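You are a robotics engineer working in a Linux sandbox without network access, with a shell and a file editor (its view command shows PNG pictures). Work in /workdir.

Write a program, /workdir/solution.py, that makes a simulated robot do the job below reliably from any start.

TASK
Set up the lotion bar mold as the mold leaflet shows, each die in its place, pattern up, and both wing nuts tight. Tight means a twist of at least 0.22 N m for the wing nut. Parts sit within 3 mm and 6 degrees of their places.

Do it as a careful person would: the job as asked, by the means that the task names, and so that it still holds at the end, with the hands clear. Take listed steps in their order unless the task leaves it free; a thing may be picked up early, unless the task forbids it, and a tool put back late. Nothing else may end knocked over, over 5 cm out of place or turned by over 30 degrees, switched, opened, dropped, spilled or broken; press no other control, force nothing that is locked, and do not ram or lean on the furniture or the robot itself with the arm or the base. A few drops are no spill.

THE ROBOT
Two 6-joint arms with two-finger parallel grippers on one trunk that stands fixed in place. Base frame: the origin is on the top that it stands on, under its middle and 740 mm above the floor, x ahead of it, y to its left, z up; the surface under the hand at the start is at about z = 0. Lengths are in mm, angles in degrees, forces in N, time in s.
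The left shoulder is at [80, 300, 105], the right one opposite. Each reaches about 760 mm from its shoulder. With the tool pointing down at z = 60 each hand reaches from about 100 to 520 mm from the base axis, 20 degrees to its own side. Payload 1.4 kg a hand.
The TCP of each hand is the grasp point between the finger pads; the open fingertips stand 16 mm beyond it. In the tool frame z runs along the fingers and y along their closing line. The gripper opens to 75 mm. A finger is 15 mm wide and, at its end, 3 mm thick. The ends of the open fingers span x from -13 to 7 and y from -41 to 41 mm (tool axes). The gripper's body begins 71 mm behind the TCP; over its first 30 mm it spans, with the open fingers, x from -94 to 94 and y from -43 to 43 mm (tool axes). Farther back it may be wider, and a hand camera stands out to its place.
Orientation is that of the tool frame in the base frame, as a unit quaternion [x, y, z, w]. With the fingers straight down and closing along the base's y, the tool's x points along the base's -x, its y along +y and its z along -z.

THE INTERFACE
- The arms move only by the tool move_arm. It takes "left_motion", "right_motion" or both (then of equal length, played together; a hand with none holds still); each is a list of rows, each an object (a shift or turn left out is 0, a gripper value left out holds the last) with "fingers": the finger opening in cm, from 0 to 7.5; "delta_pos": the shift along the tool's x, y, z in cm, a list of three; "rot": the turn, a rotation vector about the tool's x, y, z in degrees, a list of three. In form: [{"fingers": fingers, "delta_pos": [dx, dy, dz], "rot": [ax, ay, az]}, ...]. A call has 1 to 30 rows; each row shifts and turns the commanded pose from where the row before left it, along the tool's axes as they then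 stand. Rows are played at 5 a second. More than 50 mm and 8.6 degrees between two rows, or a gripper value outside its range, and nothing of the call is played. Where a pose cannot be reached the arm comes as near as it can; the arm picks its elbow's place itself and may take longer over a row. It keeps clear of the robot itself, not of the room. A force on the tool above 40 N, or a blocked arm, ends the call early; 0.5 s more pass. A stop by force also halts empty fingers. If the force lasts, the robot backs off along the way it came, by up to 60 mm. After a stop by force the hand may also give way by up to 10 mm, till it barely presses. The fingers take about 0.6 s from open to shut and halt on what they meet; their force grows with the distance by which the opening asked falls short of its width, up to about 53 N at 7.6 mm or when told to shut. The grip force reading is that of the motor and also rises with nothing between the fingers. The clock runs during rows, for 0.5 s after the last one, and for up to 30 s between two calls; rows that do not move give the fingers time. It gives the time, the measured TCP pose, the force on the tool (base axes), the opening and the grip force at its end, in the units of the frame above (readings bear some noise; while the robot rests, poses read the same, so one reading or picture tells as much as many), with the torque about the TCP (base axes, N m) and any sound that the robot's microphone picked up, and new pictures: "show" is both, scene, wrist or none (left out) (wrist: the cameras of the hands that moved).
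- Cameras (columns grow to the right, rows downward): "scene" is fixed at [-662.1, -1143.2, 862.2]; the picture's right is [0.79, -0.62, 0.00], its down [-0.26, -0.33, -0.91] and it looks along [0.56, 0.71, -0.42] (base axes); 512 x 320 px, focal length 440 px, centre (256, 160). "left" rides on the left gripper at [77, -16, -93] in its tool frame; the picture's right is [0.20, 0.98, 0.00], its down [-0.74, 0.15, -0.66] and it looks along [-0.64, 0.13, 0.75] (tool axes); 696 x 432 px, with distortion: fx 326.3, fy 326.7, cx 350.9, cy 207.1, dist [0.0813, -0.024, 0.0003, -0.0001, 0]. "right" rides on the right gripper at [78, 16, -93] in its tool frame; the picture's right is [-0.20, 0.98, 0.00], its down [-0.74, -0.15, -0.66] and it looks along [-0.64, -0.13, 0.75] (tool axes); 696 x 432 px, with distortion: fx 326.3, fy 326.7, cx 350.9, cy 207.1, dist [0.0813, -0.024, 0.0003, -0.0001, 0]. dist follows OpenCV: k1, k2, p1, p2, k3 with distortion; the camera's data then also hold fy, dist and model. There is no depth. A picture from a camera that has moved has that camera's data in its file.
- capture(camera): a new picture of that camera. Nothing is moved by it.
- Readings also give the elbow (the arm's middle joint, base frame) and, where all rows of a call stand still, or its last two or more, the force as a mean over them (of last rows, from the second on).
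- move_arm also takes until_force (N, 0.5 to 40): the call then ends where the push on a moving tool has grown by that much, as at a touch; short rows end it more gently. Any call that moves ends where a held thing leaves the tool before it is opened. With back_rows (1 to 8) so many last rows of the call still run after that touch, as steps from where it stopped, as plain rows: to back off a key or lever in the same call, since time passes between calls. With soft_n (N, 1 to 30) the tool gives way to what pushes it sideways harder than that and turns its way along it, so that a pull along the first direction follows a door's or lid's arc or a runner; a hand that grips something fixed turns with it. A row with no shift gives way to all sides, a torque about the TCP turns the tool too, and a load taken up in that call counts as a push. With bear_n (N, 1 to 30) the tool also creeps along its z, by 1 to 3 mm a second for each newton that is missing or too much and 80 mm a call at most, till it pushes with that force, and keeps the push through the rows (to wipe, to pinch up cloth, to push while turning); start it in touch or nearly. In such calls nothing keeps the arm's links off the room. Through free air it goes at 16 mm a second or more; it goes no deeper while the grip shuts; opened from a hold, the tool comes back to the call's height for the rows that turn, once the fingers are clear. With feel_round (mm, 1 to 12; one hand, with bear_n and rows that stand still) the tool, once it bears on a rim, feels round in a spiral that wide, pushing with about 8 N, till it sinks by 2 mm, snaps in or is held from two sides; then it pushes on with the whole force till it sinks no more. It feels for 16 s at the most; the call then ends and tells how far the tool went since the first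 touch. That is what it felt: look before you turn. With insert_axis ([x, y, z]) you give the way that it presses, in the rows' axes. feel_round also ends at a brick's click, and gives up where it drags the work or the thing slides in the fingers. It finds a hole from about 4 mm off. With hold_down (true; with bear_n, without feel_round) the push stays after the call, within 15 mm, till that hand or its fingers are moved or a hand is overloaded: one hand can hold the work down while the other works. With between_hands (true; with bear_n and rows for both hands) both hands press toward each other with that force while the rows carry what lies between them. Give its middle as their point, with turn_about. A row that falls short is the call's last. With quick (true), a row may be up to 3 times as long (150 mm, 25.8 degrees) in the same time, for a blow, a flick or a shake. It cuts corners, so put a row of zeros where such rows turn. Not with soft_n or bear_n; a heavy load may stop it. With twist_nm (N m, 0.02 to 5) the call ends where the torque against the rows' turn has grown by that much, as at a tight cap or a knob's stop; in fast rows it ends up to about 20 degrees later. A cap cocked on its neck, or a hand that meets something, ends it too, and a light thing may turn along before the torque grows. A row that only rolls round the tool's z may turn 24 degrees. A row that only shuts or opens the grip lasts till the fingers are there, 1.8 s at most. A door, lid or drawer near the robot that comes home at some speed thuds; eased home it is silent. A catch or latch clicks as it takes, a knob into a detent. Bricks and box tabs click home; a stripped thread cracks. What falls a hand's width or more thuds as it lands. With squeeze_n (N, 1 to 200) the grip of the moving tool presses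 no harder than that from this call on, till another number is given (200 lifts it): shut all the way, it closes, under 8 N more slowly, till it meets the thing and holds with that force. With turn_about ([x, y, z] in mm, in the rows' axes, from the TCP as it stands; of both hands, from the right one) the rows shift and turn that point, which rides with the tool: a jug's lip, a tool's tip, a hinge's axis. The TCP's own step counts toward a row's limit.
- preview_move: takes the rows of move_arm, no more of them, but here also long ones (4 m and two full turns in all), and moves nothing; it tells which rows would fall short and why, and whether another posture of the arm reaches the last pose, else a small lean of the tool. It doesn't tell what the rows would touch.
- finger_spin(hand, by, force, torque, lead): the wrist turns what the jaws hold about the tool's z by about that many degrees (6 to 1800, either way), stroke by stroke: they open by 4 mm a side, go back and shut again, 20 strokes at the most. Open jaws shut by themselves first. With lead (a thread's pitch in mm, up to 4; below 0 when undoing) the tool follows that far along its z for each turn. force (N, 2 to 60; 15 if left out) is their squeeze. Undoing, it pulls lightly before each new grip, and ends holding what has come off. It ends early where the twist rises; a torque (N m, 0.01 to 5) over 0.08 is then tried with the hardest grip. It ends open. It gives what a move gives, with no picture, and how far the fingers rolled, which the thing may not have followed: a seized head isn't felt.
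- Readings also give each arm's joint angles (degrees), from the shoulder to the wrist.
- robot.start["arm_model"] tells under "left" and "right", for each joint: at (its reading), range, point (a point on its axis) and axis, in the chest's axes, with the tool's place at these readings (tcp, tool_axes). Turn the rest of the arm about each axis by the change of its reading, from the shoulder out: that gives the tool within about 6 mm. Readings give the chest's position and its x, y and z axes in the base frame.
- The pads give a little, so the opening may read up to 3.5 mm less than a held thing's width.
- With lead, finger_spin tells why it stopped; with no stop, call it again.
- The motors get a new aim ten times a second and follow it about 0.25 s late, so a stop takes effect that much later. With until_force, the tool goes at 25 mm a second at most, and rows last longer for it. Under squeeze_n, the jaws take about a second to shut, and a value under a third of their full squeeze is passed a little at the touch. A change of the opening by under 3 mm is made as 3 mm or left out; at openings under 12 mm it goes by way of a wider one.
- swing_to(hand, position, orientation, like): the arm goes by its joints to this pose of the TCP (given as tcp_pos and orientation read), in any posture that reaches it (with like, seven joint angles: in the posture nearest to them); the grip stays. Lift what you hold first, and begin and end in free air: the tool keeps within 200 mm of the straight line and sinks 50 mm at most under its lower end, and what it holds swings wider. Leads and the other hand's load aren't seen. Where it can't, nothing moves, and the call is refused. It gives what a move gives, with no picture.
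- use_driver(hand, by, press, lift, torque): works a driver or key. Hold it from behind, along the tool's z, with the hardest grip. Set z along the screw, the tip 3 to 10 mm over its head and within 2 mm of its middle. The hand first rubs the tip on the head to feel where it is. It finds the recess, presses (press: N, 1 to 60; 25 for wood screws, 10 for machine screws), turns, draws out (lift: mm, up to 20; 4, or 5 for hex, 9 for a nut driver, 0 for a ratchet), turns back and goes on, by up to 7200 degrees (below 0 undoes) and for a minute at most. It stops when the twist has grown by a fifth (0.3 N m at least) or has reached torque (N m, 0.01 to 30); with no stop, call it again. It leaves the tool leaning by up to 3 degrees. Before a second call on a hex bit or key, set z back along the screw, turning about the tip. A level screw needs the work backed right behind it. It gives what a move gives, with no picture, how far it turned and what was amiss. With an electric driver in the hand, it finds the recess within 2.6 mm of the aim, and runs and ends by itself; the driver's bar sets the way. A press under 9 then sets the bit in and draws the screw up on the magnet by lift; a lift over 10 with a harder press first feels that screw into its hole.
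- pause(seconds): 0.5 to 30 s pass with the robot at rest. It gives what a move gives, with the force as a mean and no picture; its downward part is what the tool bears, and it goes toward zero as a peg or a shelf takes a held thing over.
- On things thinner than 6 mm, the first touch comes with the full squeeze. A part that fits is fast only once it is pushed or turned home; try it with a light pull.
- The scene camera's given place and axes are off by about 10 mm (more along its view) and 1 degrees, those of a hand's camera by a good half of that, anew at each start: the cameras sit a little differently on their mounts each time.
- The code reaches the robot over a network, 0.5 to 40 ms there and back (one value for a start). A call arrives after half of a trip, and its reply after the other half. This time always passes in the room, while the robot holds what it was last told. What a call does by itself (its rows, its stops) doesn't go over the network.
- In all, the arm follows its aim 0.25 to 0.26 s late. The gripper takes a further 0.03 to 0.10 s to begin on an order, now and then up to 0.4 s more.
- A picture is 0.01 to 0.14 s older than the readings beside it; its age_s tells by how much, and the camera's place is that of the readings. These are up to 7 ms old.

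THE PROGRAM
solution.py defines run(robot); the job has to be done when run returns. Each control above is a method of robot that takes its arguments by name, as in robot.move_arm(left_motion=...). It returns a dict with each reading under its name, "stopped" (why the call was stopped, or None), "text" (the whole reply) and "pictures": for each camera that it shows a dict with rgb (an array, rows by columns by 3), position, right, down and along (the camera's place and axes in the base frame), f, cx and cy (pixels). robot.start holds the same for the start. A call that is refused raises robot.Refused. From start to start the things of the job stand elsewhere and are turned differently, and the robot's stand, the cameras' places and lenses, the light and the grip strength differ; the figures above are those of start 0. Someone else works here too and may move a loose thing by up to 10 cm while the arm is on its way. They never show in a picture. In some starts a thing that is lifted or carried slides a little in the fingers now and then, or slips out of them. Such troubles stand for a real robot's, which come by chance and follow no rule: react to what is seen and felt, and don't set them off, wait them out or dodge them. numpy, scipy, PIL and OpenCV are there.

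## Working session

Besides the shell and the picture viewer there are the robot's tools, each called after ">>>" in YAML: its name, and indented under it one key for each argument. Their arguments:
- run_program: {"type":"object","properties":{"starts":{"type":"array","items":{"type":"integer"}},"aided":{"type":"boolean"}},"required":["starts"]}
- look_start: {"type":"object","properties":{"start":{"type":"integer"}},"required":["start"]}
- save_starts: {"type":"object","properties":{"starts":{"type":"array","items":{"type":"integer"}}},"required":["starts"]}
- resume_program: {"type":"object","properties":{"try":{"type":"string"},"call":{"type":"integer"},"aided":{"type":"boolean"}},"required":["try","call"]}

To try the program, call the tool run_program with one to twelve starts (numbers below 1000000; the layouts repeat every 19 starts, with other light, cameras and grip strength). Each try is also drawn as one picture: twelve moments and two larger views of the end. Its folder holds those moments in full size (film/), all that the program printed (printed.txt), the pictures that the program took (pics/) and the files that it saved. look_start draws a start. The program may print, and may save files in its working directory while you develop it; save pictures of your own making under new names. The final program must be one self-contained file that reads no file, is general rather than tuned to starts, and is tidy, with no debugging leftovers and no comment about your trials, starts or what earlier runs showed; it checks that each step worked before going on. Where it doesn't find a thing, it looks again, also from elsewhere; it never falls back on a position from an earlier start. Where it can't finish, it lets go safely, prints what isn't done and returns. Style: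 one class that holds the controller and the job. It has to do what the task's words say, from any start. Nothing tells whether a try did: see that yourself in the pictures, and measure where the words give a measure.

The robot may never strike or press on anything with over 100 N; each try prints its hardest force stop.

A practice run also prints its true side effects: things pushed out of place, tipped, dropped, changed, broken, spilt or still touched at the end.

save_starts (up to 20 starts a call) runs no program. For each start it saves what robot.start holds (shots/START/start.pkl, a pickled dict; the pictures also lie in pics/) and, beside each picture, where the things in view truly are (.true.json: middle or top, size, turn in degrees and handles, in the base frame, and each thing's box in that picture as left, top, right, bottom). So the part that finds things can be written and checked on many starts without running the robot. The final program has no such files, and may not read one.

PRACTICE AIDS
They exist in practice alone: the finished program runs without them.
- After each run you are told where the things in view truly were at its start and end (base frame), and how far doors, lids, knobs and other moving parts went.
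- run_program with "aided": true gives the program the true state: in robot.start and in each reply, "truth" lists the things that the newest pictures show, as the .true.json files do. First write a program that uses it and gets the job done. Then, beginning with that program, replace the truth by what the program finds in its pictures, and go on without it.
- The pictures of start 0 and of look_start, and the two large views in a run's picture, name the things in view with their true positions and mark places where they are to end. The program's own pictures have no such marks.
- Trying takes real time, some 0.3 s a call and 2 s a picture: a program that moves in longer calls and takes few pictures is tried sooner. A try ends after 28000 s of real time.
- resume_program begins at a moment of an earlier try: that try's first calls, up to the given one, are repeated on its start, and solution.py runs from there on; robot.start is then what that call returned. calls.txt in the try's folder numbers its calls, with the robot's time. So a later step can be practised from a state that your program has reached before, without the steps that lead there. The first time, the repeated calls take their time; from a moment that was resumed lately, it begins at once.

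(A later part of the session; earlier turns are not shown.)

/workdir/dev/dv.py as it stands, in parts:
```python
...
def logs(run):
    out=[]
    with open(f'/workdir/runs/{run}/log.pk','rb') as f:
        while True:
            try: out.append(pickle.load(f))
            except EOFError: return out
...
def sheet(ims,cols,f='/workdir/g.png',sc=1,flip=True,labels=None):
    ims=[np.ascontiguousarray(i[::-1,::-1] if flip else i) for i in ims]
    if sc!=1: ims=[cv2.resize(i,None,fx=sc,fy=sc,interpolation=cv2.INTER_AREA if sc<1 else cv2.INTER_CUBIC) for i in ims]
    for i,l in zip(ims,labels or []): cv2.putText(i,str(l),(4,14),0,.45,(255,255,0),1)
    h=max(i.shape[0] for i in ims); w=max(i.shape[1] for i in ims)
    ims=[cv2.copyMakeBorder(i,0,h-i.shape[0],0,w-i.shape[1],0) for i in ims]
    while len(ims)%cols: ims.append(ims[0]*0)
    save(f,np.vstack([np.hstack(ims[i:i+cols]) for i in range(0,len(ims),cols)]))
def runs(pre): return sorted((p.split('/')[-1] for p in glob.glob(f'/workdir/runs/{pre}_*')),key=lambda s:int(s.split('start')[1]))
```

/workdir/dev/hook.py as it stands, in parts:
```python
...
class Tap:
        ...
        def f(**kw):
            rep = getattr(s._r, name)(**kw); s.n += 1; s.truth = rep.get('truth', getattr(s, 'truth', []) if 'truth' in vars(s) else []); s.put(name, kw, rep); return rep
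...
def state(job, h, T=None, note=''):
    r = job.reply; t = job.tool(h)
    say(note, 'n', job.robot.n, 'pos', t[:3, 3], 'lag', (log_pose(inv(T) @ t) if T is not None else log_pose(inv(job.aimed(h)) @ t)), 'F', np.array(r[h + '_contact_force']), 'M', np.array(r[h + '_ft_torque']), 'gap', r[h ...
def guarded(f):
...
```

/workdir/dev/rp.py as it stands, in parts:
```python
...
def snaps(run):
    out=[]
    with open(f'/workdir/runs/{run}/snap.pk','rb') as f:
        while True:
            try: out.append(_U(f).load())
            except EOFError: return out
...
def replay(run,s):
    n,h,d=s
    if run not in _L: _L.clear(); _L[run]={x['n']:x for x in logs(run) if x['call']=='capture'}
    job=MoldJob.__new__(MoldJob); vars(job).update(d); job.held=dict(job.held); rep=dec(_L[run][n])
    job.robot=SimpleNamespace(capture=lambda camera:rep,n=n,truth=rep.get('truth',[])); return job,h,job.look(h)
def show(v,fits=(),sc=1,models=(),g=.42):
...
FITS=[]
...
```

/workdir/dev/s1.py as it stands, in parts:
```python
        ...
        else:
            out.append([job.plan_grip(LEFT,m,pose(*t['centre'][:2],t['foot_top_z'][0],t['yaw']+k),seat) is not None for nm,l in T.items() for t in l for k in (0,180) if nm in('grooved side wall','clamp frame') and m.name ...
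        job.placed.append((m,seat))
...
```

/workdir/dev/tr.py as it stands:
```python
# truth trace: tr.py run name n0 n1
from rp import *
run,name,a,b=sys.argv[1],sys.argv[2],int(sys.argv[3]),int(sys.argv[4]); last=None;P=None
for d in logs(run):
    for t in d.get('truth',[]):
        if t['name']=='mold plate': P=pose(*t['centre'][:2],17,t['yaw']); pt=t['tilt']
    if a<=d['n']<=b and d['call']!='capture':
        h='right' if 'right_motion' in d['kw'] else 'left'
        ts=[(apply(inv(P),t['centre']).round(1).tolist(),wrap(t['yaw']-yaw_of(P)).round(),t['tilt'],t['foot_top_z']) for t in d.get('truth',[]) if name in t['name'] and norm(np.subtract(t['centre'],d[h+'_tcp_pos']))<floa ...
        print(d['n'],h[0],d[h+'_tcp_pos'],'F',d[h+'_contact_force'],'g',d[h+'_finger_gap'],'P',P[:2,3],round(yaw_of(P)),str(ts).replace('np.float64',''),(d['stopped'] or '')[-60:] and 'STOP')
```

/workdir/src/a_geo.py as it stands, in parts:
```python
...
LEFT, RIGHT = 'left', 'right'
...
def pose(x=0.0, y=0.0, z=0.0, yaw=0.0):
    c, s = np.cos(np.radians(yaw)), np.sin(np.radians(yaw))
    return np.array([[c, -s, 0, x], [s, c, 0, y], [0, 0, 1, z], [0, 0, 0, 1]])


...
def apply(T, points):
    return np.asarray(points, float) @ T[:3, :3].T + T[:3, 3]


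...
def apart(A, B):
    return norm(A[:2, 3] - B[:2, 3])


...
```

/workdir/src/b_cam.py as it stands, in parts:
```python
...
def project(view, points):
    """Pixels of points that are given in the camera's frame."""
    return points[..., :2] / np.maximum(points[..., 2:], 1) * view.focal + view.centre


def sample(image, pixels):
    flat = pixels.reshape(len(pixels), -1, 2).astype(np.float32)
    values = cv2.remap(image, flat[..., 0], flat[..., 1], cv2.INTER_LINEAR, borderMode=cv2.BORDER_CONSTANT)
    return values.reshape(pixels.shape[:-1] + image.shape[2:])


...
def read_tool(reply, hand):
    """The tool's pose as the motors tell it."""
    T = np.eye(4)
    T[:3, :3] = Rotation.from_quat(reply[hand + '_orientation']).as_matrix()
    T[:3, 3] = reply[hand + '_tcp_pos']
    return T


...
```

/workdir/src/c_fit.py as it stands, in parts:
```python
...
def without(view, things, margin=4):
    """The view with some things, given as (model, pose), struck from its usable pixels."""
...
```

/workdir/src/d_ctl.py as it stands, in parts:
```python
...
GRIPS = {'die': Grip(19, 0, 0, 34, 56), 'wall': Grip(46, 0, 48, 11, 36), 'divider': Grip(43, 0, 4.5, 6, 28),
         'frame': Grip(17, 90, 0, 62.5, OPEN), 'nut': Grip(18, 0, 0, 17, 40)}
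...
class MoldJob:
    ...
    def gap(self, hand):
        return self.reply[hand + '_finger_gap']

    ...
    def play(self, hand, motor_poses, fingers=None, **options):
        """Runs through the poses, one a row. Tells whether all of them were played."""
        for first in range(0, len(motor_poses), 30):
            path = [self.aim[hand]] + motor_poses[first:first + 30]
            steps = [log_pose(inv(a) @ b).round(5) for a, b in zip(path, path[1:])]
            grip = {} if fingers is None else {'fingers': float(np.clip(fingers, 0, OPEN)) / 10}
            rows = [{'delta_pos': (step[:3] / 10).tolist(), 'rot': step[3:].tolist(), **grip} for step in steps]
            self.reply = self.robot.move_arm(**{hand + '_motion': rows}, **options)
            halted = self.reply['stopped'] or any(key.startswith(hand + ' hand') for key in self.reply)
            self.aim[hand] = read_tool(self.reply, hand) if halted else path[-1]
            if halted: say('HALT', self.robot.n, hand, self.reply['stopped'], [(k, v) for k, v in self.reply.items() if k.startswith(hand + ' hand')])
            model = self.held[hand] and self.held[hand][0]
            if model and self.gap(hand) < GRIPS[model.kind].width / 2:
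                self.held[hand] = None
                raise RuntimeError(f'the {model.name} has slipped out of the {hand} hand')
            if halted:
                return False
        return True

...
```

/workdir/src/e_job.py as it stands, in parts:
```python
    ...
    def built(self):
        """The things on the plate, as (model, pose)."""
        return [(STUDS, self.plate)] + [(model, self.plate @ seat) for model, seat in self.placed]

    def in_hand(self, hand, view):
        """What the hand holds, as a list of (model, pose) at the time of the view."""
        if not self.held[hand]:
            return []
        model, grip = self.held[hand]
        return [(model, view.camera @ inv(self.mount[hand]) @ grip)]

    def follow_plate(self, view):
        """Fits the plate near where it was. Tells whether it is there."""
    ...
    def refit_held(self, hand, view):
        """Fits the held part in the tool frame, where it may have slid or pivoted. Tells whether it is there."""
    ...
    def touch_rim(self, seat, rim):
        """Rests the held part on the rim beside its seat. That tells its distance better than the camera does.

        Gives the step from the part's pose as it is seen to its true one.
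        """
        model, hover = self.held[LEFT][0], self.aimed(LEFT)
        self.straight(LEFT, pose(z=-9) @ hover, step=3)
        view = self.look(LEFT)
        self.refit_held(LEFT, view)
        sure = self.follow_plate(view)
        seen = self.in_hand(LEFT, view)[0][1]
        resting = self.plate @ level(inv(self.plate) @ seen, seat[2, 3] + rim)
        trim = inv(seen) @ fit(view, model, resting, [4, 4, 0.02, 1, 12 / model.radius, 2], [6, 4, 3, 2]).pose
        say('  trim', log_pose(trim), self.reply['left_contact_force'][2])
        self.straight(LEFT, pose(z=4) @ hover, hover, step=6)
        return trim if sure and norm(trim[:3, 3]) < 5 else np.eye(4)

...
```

```bash
cd /workdir/dev && rm -f ../g.png; cat > v2.py <<'E'
from rp import *
run=sys.argv[1]; S=snaps(run); ims=[]; sc=float(os.environ.get('SC',1))
for n in map(int,sys.argv[2:]):
    s=min(S,key=lambda s:abs(s[0]-n)); job,h,v=replay(run,s); FITS.clear()
    if job.held[h]: job.refit_held(h,v)
    k=len(FITS)
    if h==LEFT: job.follow_plate(v)
    ims.append(show(v,FITS[:1]+FITS[k:k+1],sc))
sheet(ims,int(os.environ.get('COLS',2)))
E
SC=1.5 python3 v2.py 033_start27 257
```

```text
   held 0.87 0.98 [-0.39  0.25  0.46  0.04 -0.59  0.19] 33.8
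   plate 0.8 0.17 0.37 [-0.92  0.3  -0.38  0.04  0.02  0.14]
   plate 0.84 0.11 0.33 [-17.04   0.26  -0.37   0.04   0.03   0.15]
```

View /workdir/g.png

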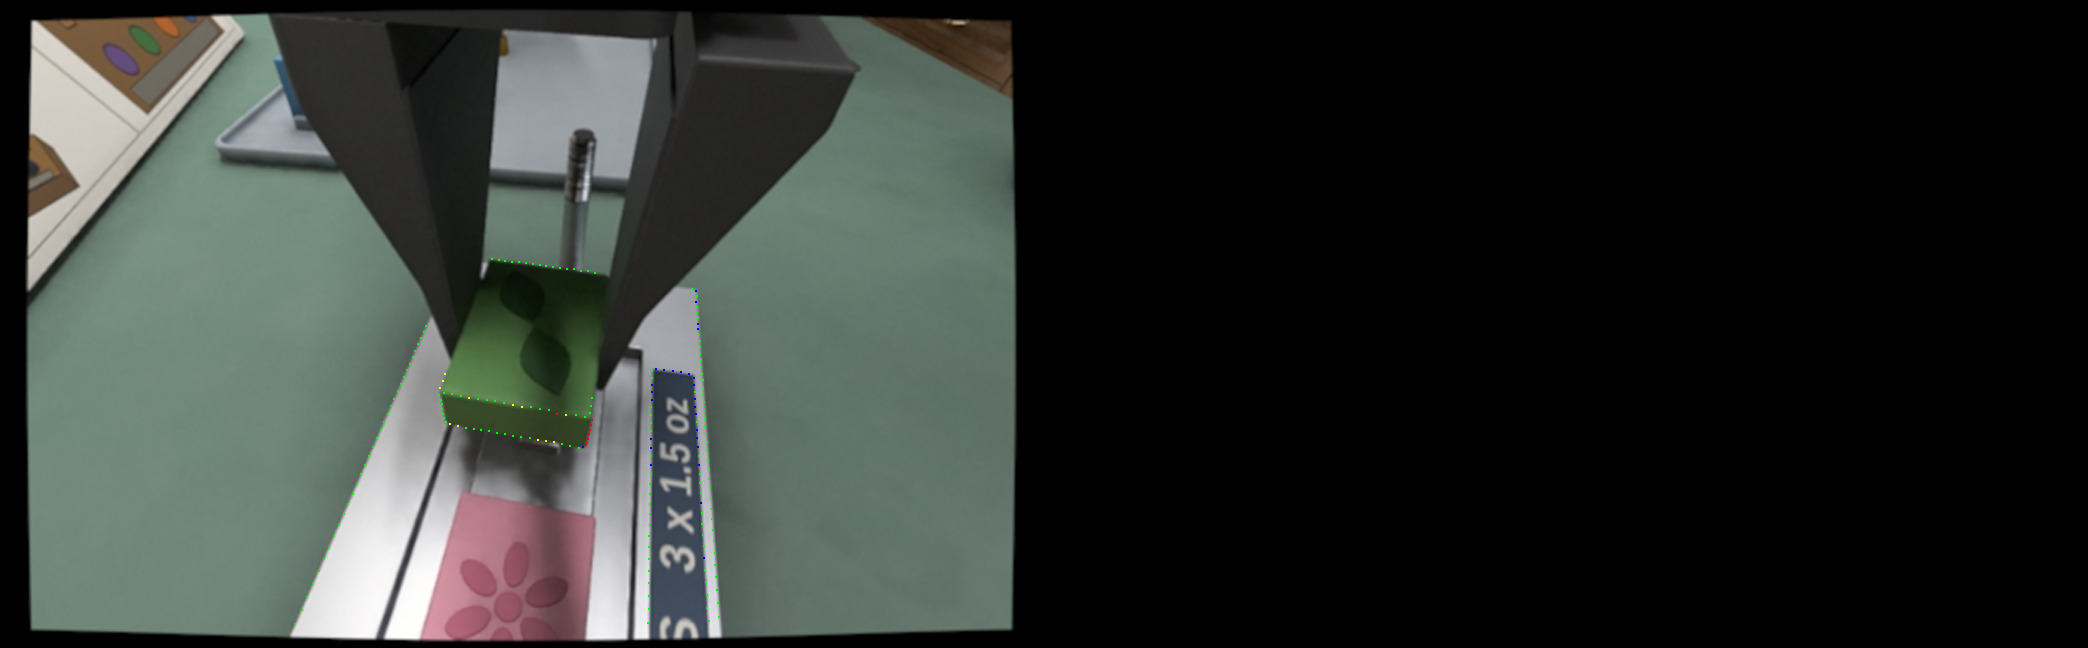

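```bash
cd /workdir/dev && cat > p1.py <<'E'
from rp import *
# colour statistics just inside and outside the plate's edges, over all tracking views
out={}
for run in runs('033'):
    S=[s for s in snaps(run) if s[1]==LEFT and s[2]['plate'] is not None and s[2]['held'][LEFT]][::9]
    ins=[];lab=[];tab=[]
    for s in S:
        job,h,v=replay(run,s); v=without(v,job.built()+job.in_hand(LEFT,v))
        for pts,acc in (([[x,y,0] for x in (-125,-100,-92,92,100,125) for y in (-45,-40,-33,0,30,45)]+[[x,45,0] for x in range(-80,81,20)],ins),([[x,y,0] for x in (-82,-70,70,82) for y in (-45,-35)],lab),([[x,y,0] for x in (-150,150) for y in (-40,0,40)]+[[x,y,0] for x in range(-120,121,40) for y in (-75,75)],tab)):
            p=project(v,apply(inv(v.camera)@job.plate,pts)); ok=sample(v.clear,p)>.99; acc+=list(sample(v.colours,p)[ok])
    for nm,a in (('steel',ins),('label',lab),('table',tab)):
        a=np.array(a); f=np.c_[a[:,0],a[:,0]-a[:,1],a[:,2]]
        print(run[-2:],nm,len(a),'red',np.percentile(f[:,0],[2,10,50,90,98]),'r-b',np.percentile(f[:,1],[2,10,50,90,98]),'shade',np.percentile(f[:,2],[2,10,50,90,98]))
E
python3 p1.py
```

```text
19 steel 155 red [0.43 0.46 0.48 0.62 0.63] r-b [0.15 0.22 0.28 0.54 0.55] shade [-0.08  0.39  1.1   1.56  1.65]
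19 label 8 red [-0.25 -0.22  0.04  0.34  0.44] r-b [-1.13 -1.1  -0.68 -0.03  0.2 ] shade [-2.26 -2.17 -1.08 -0.64 -0.6 ]
19 table 87 red [-0.05 -0.03  0.01  0.04  0.07] r-b [-0.04 -0.03 -0.    0.02  0.04] shade [-0.35 -0.25 -0.02  0.32  0.46]
21 steel 227 red [0.43 0.44 0.46 0.48 0.53] r-b [0.15 0.17 0.21 0.27 0.32] shade [0.35 0.59 1.3  1.91 2.06]
21 label 11 red [-0.08 -0.08 -0.02  0.31  0.34] r-b [-0.86 -0.86 -0.76 -0.1  -0.06] shade [-1.47 -1.34 -1.13 -0.22 -0.17]
21 table 108 red [-0.05 -0.04  0.01  0.29  0.31] r-b [-0.06 -0.03 -0.01  0.01  0.03] shade [-1.24 -0.11  0.25  0.52  0.64]
22 steel 121 red [0.43 0.44 0.45 0.48 0.5 ] r-b [0.15 0.16 0.19 0.26 0.29] shade [0.45 0.63 1.09 1.85 2.03]
22 label 27 red [-0.07 -0.04  0.04  0.26  0.33] r-b [-0.84 -0.8  -0.66 -0.25 -0.1 ] shade [-0.81 -0.6  -0.35  0.11  0.31]
22 table 98 red [-0.01 -0.    0.03  0.09  0.16] r-b [-0.02 -0.01  0.    0.03  0.05] shade [-0.07  0.03  0.28  0.63  0.68]
23 steel 104 red [0.42 0.46 0.47 0.49 0.55] r-b [0.15 0.23 0.27 0.39 0.46] shade [-0.09  0.17  0.73  1.65  1.75]
23 label 32 red [-0.11 -0.04  0.1   0.25  0.33] r-b [-0.92 -0.82 -0.55 -0.24 -0.06] shade [-2.04 -1.75 -1.43 -0.87 -0.45]
23 table 59 red [-0.04 -0.03  0.01  0.09  0.3 ] r-b [-0.04 -0.03 -0.01  0.02  0.03] shade [-0.97 -0.64  0.2   0.52  0.58]
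24 steel 118 red [0.4  0.41 0.45 0.47 0.47] r-b [0.14 0.15 0.24 0.36 0.36] shade [0.23 0.54 1.38 2.12 2.13]
24 label 8 red [-0.23 -0.22  0.    0.28  0.29] r-b [-1.08 -1.06 -0.72 -0.16 -0.16] shade [-1.35 -1.32 -0.81 -0.14  0.01]
24 table 67 red [-0.06 -0.05  0.    0.03  0.08] r-b [-0.04 -0.03 -0.    0.03  0.03] shade [-0.48 -0.1   0.32  0.55  0.66]
25 steel 112 red [0.43 0.44 0.47 0.58 0.62] r-b [0.18 0.19 0.28 0.57 0.59] shade [0.1  0.39 1.06 1.72 1.73]
25 label 7 red [-0.25 -0.24 -0.    0.22  0.32] r-b [-1.07 -1.06 -0.74 -0.28 -0.06] shade [-1.62 -1.55 -1.24 -0.26  0.17]
25 table 59 red [-0.04 -0.03  0.    0.07  0.25] r-b [-0.05 -0.02 -0.    0.03  0.03] shade [-0.52 -0.21  0.18  0.43  0.59]
26 steel 130 red [0.43 0.45 0.47 0.49 0.59] r-b [0.14 0.21 0.24 0.29 0.5 ] shade [0.38 0.52 1.22 2.02 2.12]
26 label 37 red [-0.02  0.02  0.12  0.28  0.37] r-b [-0.75 -0.71 -0.49 -0.2   0.02] shade [-3.67 -3.46 -1.35 -0.53 -0.33]
26 table 75 red [-0.03 -0.01  0.02  0.3   0.32] r-b [-0.05 -0.03 -0.    0.03  0.04] shade [-0.9  -0.08  0.29  0.52  0.62]
27 steel 107 red [0.4  0.42 0.44 0.46 0.46] r-b [0.08 0.12 0.19 0.23 0.24] shade [0.43 0.72 1.18 1.98 2.15]
27 label 22 red [-0.08 -0.    0.09  0.33  0.35] r-b [-0.85 -0.72 -0.57 -0.09 -0.04] shade [-1.68 -1.14 -0.46  0.04  0.33]
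27 table 39 red [-0.03 -0.02  0.    0.09  0.31] r-b [-0.04 -0.03 -0.01  0.01  0.02] shade [0.04 0.14 0.44 0.7  0.78]
```

```bash
cd /workdir/dev && cat > ch.py <<'E'
# ch.py run : when placed parts change in the plate's frame (truth); final verdict
from rp import *
for run in sys.argv[1:]:
    P=None; last={}; fin={}
    for d in logs(run):
        tr=d.get('truth',[]); P=None
        for t in tr:
            if t['name']=='mold plate': P=pose(*t['centre'][:2],17,t['yaw'])
        if P is None: continue
        for t in tr:
            c=apply(inv(P),t['centre'])
            if 'wall' in t['name'] and 'tray' not in t['name'] and abs(c[0])<30 and abs(c[1])<45 and c[2]<21:
                k=np.sign(c[1]); s=(round(abs(c[1]),1),t['tilt'])
                if k not in last or abs(last[k][0]-s[0])>1.4 or abs(last[k][1]-s[1])>1.5: print(run,d['n'],'wall',k,c.round(1),'tilt',t['tilt'],t['foot_top_z']); last[k]=s
E
python3 ch.py 033_start21 033_start26; grep "=====\|^CHECKPOINT.*at\|clamp" ../runs/033_start21/dev.txt | paste - - | cut -c1-60;  grep "=====\|^CHECKPOINT.*at\|clamp" ../runs/033_start26/dev.txt | paste - - | cut -c1-60
```

```text
033_start21 383 wall -1.0 [  0.2 -24.2  18. ] tilt 1 [11.0, 59.0]
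033_start21 424 wall 1.0 [-0.7 22.8 17. ] tilt 0 [11.0, 58.0]
033_start21 495 wall 1.0 [-0.2 24.2 17. ] tilt 3 [11.0, 57.0]
033_start21 497 wall 1.0 [-0.7 22.8 17. ] tilt 0 [11.0, 57.0]
033_start21 498 wall 1.0 [-0.2 24.2 17. ] tilt 2 [11.0, 57.0]
033_start21 500 wall 1.0 [-0.7 22.8 17. ] tilt 0 [11.0, 57.0]
033_start21 501 wall 1.0 [-0.2 24.2 17. ] tilt 3 [11.0, 57.0]
033_start21 503 wall 1.0 [-0.7 22.8 17. ] tilt 0 [11.0, 57.0]
033_start21 504 wall 1.0 [-1.1 23.7 17. ] tilt 2 [11.0, 57.0]
033_start21 506 wall 1.0 [-0.7 22.8 17. ] tilt 0 [11.0, 57.0]
033_start21 507 wall 1.0 [-0.2 24.2 17. ] tilt 2 [11.0, 57.0]
033_start21 509 wall 1.0 [-0.7 22.8 17. ] tilt 0 [11.0, 57.0]
033_start21 510 wall 1.0 [-0.2 24.2 17. ] tilt 3 [11.0, 57.0]
033_start21 512 wall 1.0 [-0.7 22.8 17. ] tilt 0 [11.0, 57.0]
033_start21 516 wall 1.0 [-0.2 24.2 17. ] tilt 3 [11.0, 57.0]
033_start21 518 wall 1.0 [-0.7 22.8 17. ] tilt 0 [11.0, 57.0]
033_start21 519 wall 1.0 [-0.2 24.2 17. ] tilt 2 [11.0, 57.0]
033_start21 521 wall 1.0 [-0.7 22.8 17. ] tilt 0 [11.0, 57.0]
033_start21 525 wall 1.0 [-0.2 24.2 17. ] tilt 3 [11.0, 57.0]
033_start21 527 wall 1.0 [-0.7 22.8 17. ] tilt 0 [11.0, 57.0]
033_start21 543 wall 1.0 [-0.2 24.2 17. ] tilt 2 [11.0, 57.0]
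033_start21 545 wall 1.0 [-0.2 24.2 17. ] tilt 4 [11.0, 58.0]
033_start21 547 wall 1.0 [-0.7 25.1 17. ] tilt 6 [11.0, 58.0]
033_start21 549 wall 1.0 [-0.6 27.3 17. ] tilt 13 [11.0, 58.0]
033_start26 304 wall -1.0 [  0.8 -23.4  20. ] tilt 2 [11.0, 63.0]
033_start26 306 wall -1.0 [  0.8 -23.4  17. ] tilt 0 [11.0, 57.0]
033_start26 362 wall 1.0 [-0.8 23.4 18. ] tilt 1 [11.0, 58.0]
033_start26 369 wall -1.0 [  0.1 -26.9  17. ] tilt 13 [11.0, 58.0]
033_start26 424 wall -1.0 [  0.1 -26.9  17. ] tilt 11 [11.0, 58.0]
033_start26 619 wall -1.0 [  0.5 -27.9  17. ] tilt 13 [11.0, 58.0]
033_start26 949 wall -1.0 [  0.5 -27.9  18. ] tilt 11 [11.0, 58.0]
033_start26 969 wall -1.0 [  0.1 -26.9  19. ] tilt 13 [11.0, 61.0]
033_start26 1047 wall -1.0 [  0.4 -29.2  18. ] tilt 16 [11.0, 59.0]
CHECKPOINT 63 at0 t 104.9	===== yellow die
CHECKPOINT 198 at1 t 274.2	===== pink die
CHECKPOINT 262 at2 t 351.2	===== green die
CHECKPOINT 351 at3 t 445.7	===== wall
CHECKPOINT 391 at4 t 490.6	===== wall
CHECKPOINT 432 at5 t 539.0	===== divider
CHECKPOINT 630 at6 t 741.9	===== divider
CHECKPOINT 692 at7 t 813.2	===== divider
CHECKPOINT 758 at8 t 887.6	===== divider
CHECKPOINT 799 at9 t 933.5	===== frame
CHECKPOINT 845 at10 t 977.8	===== wing nut
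CHECKPOINT 972 at11 t 1126.3	===== wing nut
CHECKPOINT 1079 clamp t 1255.4	
CHECKPOINT 63 at0 t 104.1	===== yellow die
CHECKPOINT 143 at1 t 199.2	===== pink die
CHECKPOINT 206 at2 t 275.8	===== green die
CHECKPOINT 269 at3 t 350.4	===== wall
CHECKPOINT 335 at4 t 423.1	===== wall
CHECKPOINT 370 at5 t 464.9	===== divider
CHECKPOINT 430 at6 t 535.5	===== divider
CHECKPOINT 503 at7 t 614.9	===== divider
CHECKPOINT 564 at8 t 685.8	===== divider
CHECKPOINT 625 at9 t 756.6	===== frame
CHECKPOINT 680 at10 t 810.5	===== wing nut
CHECKPOINT 787 at11 t 944.6	===== wing nut
CHECKPOINT 915 clamp t 1096.8	
```

```bash
cd /workdir/dev && python3 tr.py 033_start26 side 360 372 150 | cut -c1-210; grep -n "" ../runs/033_start26/dev.txt | awk '/===== wall/{c++} /===== div/{c=9} c>=1&&c<3' | grep -v "   plate\|spot\|footp\|at part\|gripped" | cut -c1-130 | head -60
```

```text
360 l [378.5, 197.7, 60.8] F [-0.5, -0.8, 1.4] g 10.1 P [338. 156.] -112 [([0.4, -22.5, 17.0], (0.0), 0, [11.0, 57.0]), ([0.1, 23.8, 22.0], (-180.0), 2, [13.0, 66.0])] 
362 l [378.6, 198.3, 58.2] F [-0.7, 0.3, -0.2] g 10.1 P [338. 156.] -112 [([0.4, -22.5, 17.0], (0.0), 0, [11.0, 57.0]), ([-0.8, 23.4, 18.0], (-180.0), 1, [11.0, 58.0])] 
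364 l [378.4, 199.4, 56.3] F [-1.2, -1.6, 21.7] g 10.1 P [338. 156.] -112 [([0.4, -22.5, 17.0], (0.0), 0, [11.0, 57.0]), ([-0.8, 23.4, 17.0], (-180.0), 1, [11.0, 57.0])] 
366 l [378.2, 199.2, 56.3] F [-1.9, -0.6, 17.8] g 10.1 P [338. 156.] -112 [([0.4, -22.5, 17.0], (0.0), 0, [11.0, 57.0]), ([-0.8, 23.4, 17.0], (-180.0), 1, [11.0, 57.0])] 
367 l [375.9, 200.2, 51.0] F [0.2, -1.0, 1.4] g 19.1 P [338. 156.] -112 [([0.4, -22.5, 17.0], (0.0), 0, [11.0, 57.0]), ([-0.8, 23.4, 17.0], (-180.0), 0, [11.0, 57.0])] 
368 l [377.2, 200.0, 70.5] F [-0.6, -0.8, -0.4] g 19.1 P [338. 156.] -112 [([0.4, -22.5, 17.0], (0.0), 0, [11.0, 57.0]), ([-0.8, 23.4, 17.0], (-180.0), 0, [11.0, 57.0])] 
369 l [377.6, 199.0, 71.5] F [-0.6, -0.7, -0.3] g 74.5 P [338. 156.] -112 [([0.1, -26.9, 17.0], (0.0), 13, [11.0, 58.0]), ([-0.8, 23.4, 17.0], (-180.0), 0, [11.0, 57.0])] 
371 l [377.7, 200.0, 108.1] F [-0.9, 1.0, -1.6] g 74.5 P [338. 156.] -112 [([0.1, -26.9, 17.0], (0.0), 13, [11.0, 58.0]), ([-0.8, 23.4, 17.0], (-180.0), 0, [11.0, 57.0])] 
372 l [286.5, 341.6, 144.0] F [3.1, 0.1, 0.8] g 74.5 P [338. 156.] -112 [] 
142:===== wall
148:   held sought
149:   held 0.79 0.9 [-1.61  0.81  4.71  0.85  1.32 -0.1 ] 10.4
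150:CHECKPOINT 290 got3 t 375.0
151:   held 0.75 0.8 [ 0.18 -0.15 -0.15 -0.11 -0.01  0.03] 10.4
153:  miss [-2.43 -2.16 26.52  0.03 -0.09  0.19] True
154:   held 0.78 0.9 [ 0.13 -0.1  -0.59  0.06  0.19  0.18] 10.4
156:  miss [-0.79 -2.95  9.11  0.01 -0.29  0.04] True
157:   held sought
158:   held 0.7 1.0 [ 0.55 -0.32 -1.99 -0.26 -0.85 -0.05] 10.4
160:  trim [ 0.95  0.12  0.58 -0.08 -0.54  0.07] 9.4
161:   held sought
162:   held 0.71 1.0 [-0.12 -0.08  0.24 -0.13 -0.07  0.22] 10.4
164:   held sought
165:   held 0.82 1.0 [ 0.44 -0.44 -2.96 -0.76 -2.93  0.49] 10.4
167:  tap [0 0] [-2.06  0.49  5.34 -0.74  3.08 -0.61] 0.4 0.4
168:   held sought
169:   held 0.69 1.0 [-0.17 -0.02  0.37  0.23 -0.24 -0.05] 10.4
171:  slid [-1.71  0.79  7.07 -0.42  4.4  -0.27] [2.5, 0.9, 6.9]
172:   held sought
173:   held 0.74 1.0 [-0.16 -0.12 -0.4  -0.42  0.89  0.19] 10.4
175:  home [-1.84  1.33  4.67 -0.77  2.83 -0.61] [2.7, 4.9, 25.4]
176:   held 0.76 1.0 [ 0.02 -0.   -0.    0.    0.09 -0.07] 10.4
178:  home [-1.59  1.58  4.44 -0.97  2.51 -0.68] [1.1, 6.9, 30.0]
179:HALT 310 left stopped in row 1 (left hand): the force on the tool passed its limit at 44 N (the readings are from after the st
180:   held 0.78 1.0 [ 0.07 -0.02 -0.06  0.02  0.17 -0.05] 10.4
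182:  home [-1.62  1.19  4.56 -0.02  2.68 -0.4 ] [-0.6, 2.0, 15.1]
183:TROUBLE 311 the wall sticks on its way in
185:CHECKPOINT 314 got3 t 401.5
186:   held sought
187:   held 0.72 1.0 [ 1.27  0.03 -3.77  0.06 -0.16 -0.1 ] 10.4
189:  miss [-1.4  -5.55 26.49 -0.83  0.47  0.34] True
190:   held 0.76 1.0 [-0.59 -0.17  3.08 -0.25 -2.05  0.23] 10.4
192:  miss [-3.14 -5.32 10.19 -0.81  2.42  0.04] True
193:   held sought
194:   held 0.71 1.0 [ 0.14  0.22  1.27  0.16 -1.48 -0.32] 10.4
196:  trim [ 0.52 -0.86 -1.61 -0.36 -0.76  0.4 ] 26.0
197:   held sought
198:   held 0.6 1.0 [-0.5   0.04  1.08 -0.08 -0.69  0.17] 10.4
200:   held sought
201:   held 0.63 1.0 [-0.25  0.12  0.36  0.07 -0.48 -0.03] 10.4
203:  tap [0 0] [ 1.56  0.21 -2.38  0.23  0.17 -0.  ] -2.6 0.5
204:   held sought
205:   held 0.65 0.9 [ 0.1   0.    0.16 -0.29  0.07 -0.04] 10.4
207:  slid [-1.46  0.1  -0.56 -0.09  1.28 -0.12] [-0.1, -1.4, 5.6]
208:   held sought
209:   held 0.66 1.0 [ 0.02 -0.02  0.31 -0.2  -0.13 -0.03] 10.4
211:  home [-1.08  0.14 -1.21  0.08  0.8  -0.17] [1.4, 3.1, 21.1]
213:  seated 0.88 0.74 [-0.55  0.48 -0.88 -0.04  0.48 -0.12]
214:CHECKPOINT 335 at4 t 423.1
215:===== wall
220:   held 0.8 1.0 [-1.47 -0.15  1.51 -0.75 -0.6   0.29] 10.4
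221:CHECKPOINT 348 got4 t 439.4
222:   held sought
223:   held 0.72 1.0 [-0.04  0.1  -0.26 -0.02  0.05  0.03] 10.4
225:  miss [ 1.07  0.03 21.88 -0.78  0.18  0.31] True
226:   held sought
227:   held 0.69 1.0 [-0.14  0.1   0.22  0.19 -0.33  0.  ] 10.1
229:  miss [ 1.59  2.41  8.72 -0.59 -0.15 -0.06] True
230:   held sought
```

```bash
cd /workdir/dev && rm -f ../g.png; SC=1.3 python3 v2.py 033_start26 289 303 | cut -c1-100
```

```text
   held sought
   held 0.79 0.9 [-1.61  0.81  4.71  0.85  1.32 -0.1 ] 10.4
   plate 0.0 0.0 0.0 [-0.    0.   -0.3   0.04  0.01  0.  ]
   plate 0.0 0.0 0.0 [-0.    0.   -0.3   0.04  0.01  0.  ]
   held sought
   held 0.82 1.0 [ 0.44 -0.44 -2.96 -0.76 -2.93  0.49] 10.4
   plate 1.0 1.0 0.35 [-0.25 -0.03 -0.12  0.01  0.06  0.04]
```

View /workdir/g.png

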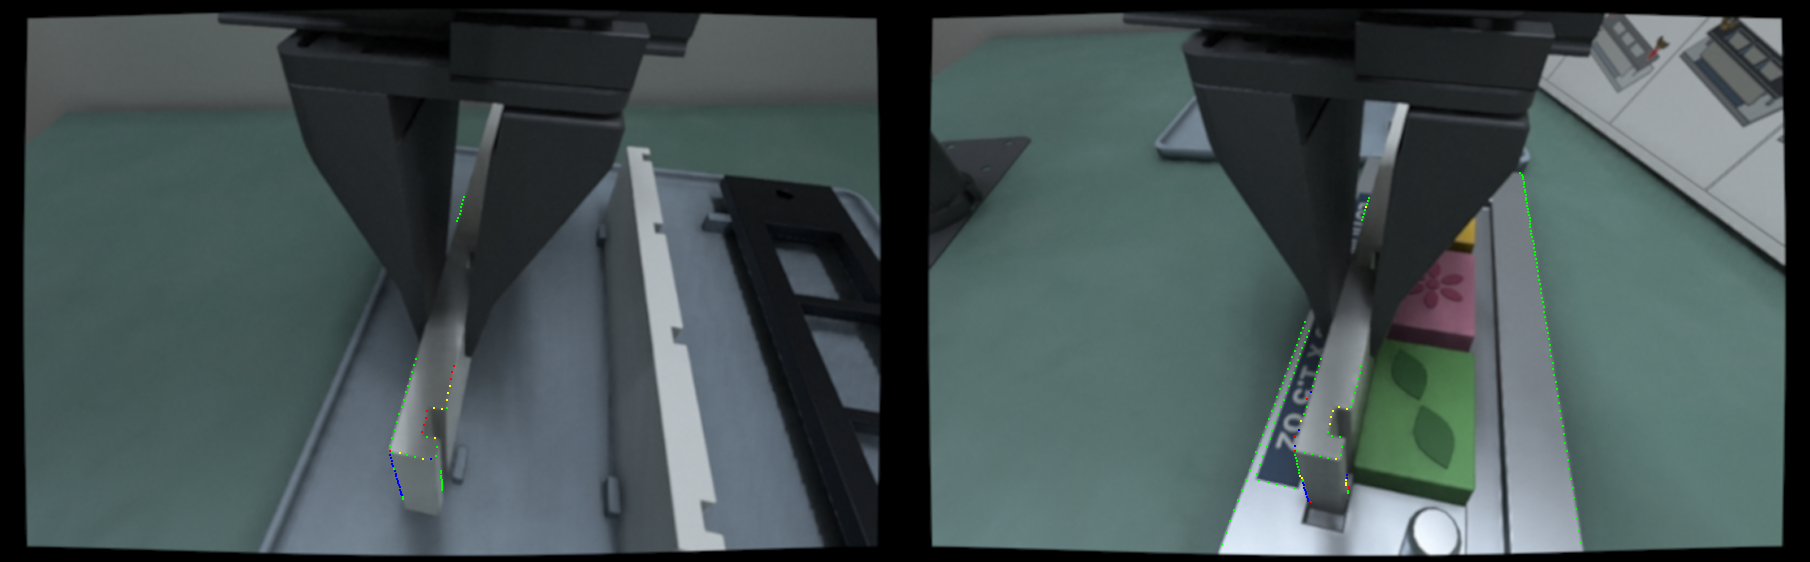

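```bash
cd /workdir/dev && cat > sl.py <<'E'
# slides in the hand from truth
from rp import *
for run in runs(sys.argv[1]):
    prev={}; out=[]; carries=0
    for d in logs(run):
        if d['call']!='move_arm': continue
        h='right' if 'right_motion' in d['kw'] else 'left'
        T=read_tool(d,h); F=norm(d[h+'_contact_force'])
        c=[t for t in d.get('truth',[]) if any(k in t['name'] for k in ('die','side wall','divider','frame','nut')) and 'tray' not in t['name'] and norm(np.subtract(t['centre'],T[:3,3]))<75]
        if d[h+'_grip_force']<20 or d[h+'_finger_gap']<3 or not c: prev.pop(h,None); continue
        g=d[h+'_finger_gap']; kind=min(GRIPS,key=lambda k:abs(GRIPS[k].width-g)); c=[t for t in c if kind in t['name']]
        if not c: continue
        t=min(c,key=lambda t:norm(np.subtract(t['centre'],T[:3,3]))); rel=apply(inv(T),t['centre'])
        if h in prev:
            r0,t0,F0,T0=prev[h]
            if (abs(rel[2]-r0[2])>2.2 or abs(t['tilt']-t0)>2.5) and max(F,F0)<8: out.append(f"{d['n']}{h[0]} {kind} d{(rel-r0).round(1)} tilt {t0}>{t['tilt']} z{T0[2,3]:.0f}>{T[2,3]:.0f} mv{apart(T,T0):.0f}")
        prev[h]=rel,t['tilt'],F,T
    print(run,len(out)); print('   '+'\n   '.join([o for o in out][:9]))
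E
python3 sl.py 033
```

```text
033_start19 13
   106r die d[ 1.3 -3.2  2.7] tilt 0>0 z117>120 mv211
   135l die d[-1.2 10.1 -4.3] tilt 0>0 z125>123 mv135
   199l die d[ 9.2 10.5 -4.7] tilt 0>0 z124>121 mv186
   263l die d[ 7.1 10.8 -4.4] tilt 0>0 z124>120 mv238
   314l wall d[-0.8  0.7 -2.3] tilt 1>0 z56>54 mv2
   347l wall d[ 1.4 -0.1  0.1] tilt 0>3 z65>60 mv3
   373r divider d[ 6.  -7.2  3.9] tilt 0>2 z137>142 mv337
   463l divider d[ 2.6  3.3 -2.7] tilt 3>4 z141>150 mv74
   510r divider d[ 6.6 -2.8  3.2] tilt 2>2 z140>142 mv218
033_start21 19
   145r die d[-0.1  0.8  6.4] tilt 0>2 z23>42 mv2
   174l die d[ 1.9  1.6 -2.6] tilt 0>0 z123>121 mv173
   244l die d[ 7.6  0.5 -5.1] tilt 2>1 z124>120 mv227
   308l die d[-1.8 -1.5  3.2] tilt 0>1 z44>122 mv2
   309l die d[-0.3  1.3 -3.9] tilt 1>1 z122>120 mv278
   328l die d[ 5.3 -3.3 -0.4] tilt 2>5 z122>149 mv65
   330l die d[-5.2  3.5  0.3] tilt 5>0 z149>124 mv57
   412l wall d[2.1 0.2 4.2] tilt 1>5 z143>146 mv280
   415l wall d[-1.3 -0.3 -1.2] tilt 5>2 z85>66 mv7
033_start22 12
   107r die d[-3.9 -4.2  3.2] tilt 1>0 z116>119 mv216
   131l die d[ 4.6  2.1 -3.4] tilt 0>0 z119>117 mv144
   207l die d[ 1.1 11.8 -4.2] tilt 180>180 z118>117 mv177
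   272l die d[ -1.4 -14.2   4.1] tilt 179>179 z115>121 mv189
   313l die d[ 0.7 14.2 -4.5] tilt 180>180 z120>117 mv188
   378l die d[  5.4 -10.8   4.6] tilt 179>172 z115>149 mv14
   380l die d[-5.5 10.2 -2.1] tilt 172>176 z149>117 mv13
   445l die d[ -0.9 -14.8   5.2] tilt 179>177 z120>123 mv188
   476l die d[ 0.6 14.3 -5.1] tilt 180>180 z120>117 mv189
033_start23 36
   97r die d[2.  2.7 3.8] tilt 0>3 z118>121 mv203
   121l die d[20.2  3.5 -4.4] tilt 0>1 z121>115 mv266
   154r die d[-1.   5.7  4.9] tilt 0>1 z114>120 mv287
   179l die d[24.1  2.1 -5.6] tilt 0>0 z122>117 mv215
   237l die d[ 3.3  6.3 -2.7] tilt 0>1 z121>119 mv166
   346r divider d[ 0.6 -1.2 -0.6] tilt 0>6 z67>140 mv2
   347r divider d[-1.4  7.   4.1] tilt 6>1 z140>143 mv297
   371l divider d[14.5  0.9 -2.2] tilt 2>2 z144>142 mv280
   402r divider d[ 0.6 -0.9 -0.9] tilt 0>6 z67>140 mv1
033_start24 22
   79r die d[-1.6 -0.3  4.1] tilt 0>0 z116>120 mv203
   109l die d[ -1.9 -18.8   2.3] tilt 0>0 z121>123 mv154
   142r die d[2.2 0.4 2.4] tilt 1>1 z115>119 mv286
   169l die d[-24.1  -5.3   2.7] tilt 0>0 z120>123 mv217
   231l die d[-21.3  -6.8   2.5] tilt 0>2 z119>120 mv273
   347r divider d[ 0.3 -1.2  4.3] tilt 0>0 z138>143 mv372
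   406r divider d[-0.2 -0.9  3.9] tilt 0>1 z138>143 mv323
   467r divider d[ 0.6 -1.3  3. ] tilt 2>1 z140>146 mv283
   525r divider d[ 0.9  1.6 -0.7] tilt 0>4 z70>142 mv1
033_start25 19
   125r die d[-2.5 -5.5  2.4] tilt 1>1 z114>117 mv225
   148l die d[-0.9  3.4 -4.5] tilt 0>2 z125>123 mv152
   240l die d[-8.1 10.4 -5.1] tilt 0>0 z124>120 mv202
   303l die d[-6.6  9.5 -6.6] tilt 0>0 z125>119 mv274
   345l wall d[ 0.2 -0.7 -2.4] tilt 1>1 z148>147 mv285
   366l wall d[0.9 5.7 1. ] tilt 1>4 z146>148 mv73
   378l wall d[ 0.2 -0.5 -0.2] tilt 0>3 z66>62 mv4
   414l wall d[-1.   0.5 -0.6] tilt 0>3 z70>62 mv3
   441r divider d[ 3.2 -2.8  2.3] tilt 0>1 z137>138 mv320
033_start26 20
   116l die d[ 1.3  5.  -3. ] tilt 0>0 z119>118 mv261
   188l die d[ 2.5  2.1 -2.2] tilt 0>0 z121>118 mv198
   251l die d[ 2.1  1.1 -2.3] tilt 0>0 z120>117 mv146
   302l wall d[-1.1  0.3 -0.1] tilt 1>4 z67>59 mv4
   388r divider d[12.  -5.8  2.5] tilt 0>1 z130>138 mv278
   415l divider d[ 6.  -1.2 -3.1] tilt 1>2 z139>136 mv298
   447r divider d[12.8 -5.9  4. ] tilt 1>1 z130>140 mv361
   472l divider d[ 6.6 -1.7 -2.2] tilt 1>1 z139>137 mv216
   520r divider d[11.9 -3.8  3.5] tilt 1>1 z132>140 mv243
033_start27 33
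   131l die d[-8.9  4.4 -7.6] tilt 0>0 z122>116 mv305
   255l die d[-2.4  0.3 -2.6] tilt 0>0 z121>124 mv202
   259l die d[ 0.2  4.7 -3. ] tilt 0>4 z122>150 mv66
   261l die d[ 1.9 -4.   2.5] tilt 4>0 z150>121 mv66
   265l die d[-1.4  3.5 -3.3] tilt 0>4 z120>149 mv66
   267l die d[ 1.4 -3.5  4.1] tilt 4>1 z149>122 mv65
   271l die d[-2.   4.3 -3.8] tilt 1>4 z122>149 mv66
   273l die d[ 1.7 -5.   3.3] tilt 4>1 z149>124 mv66
   277l die d[-1.1  3.5 -2.7] tilt 1>4 z118>149 mv67
```

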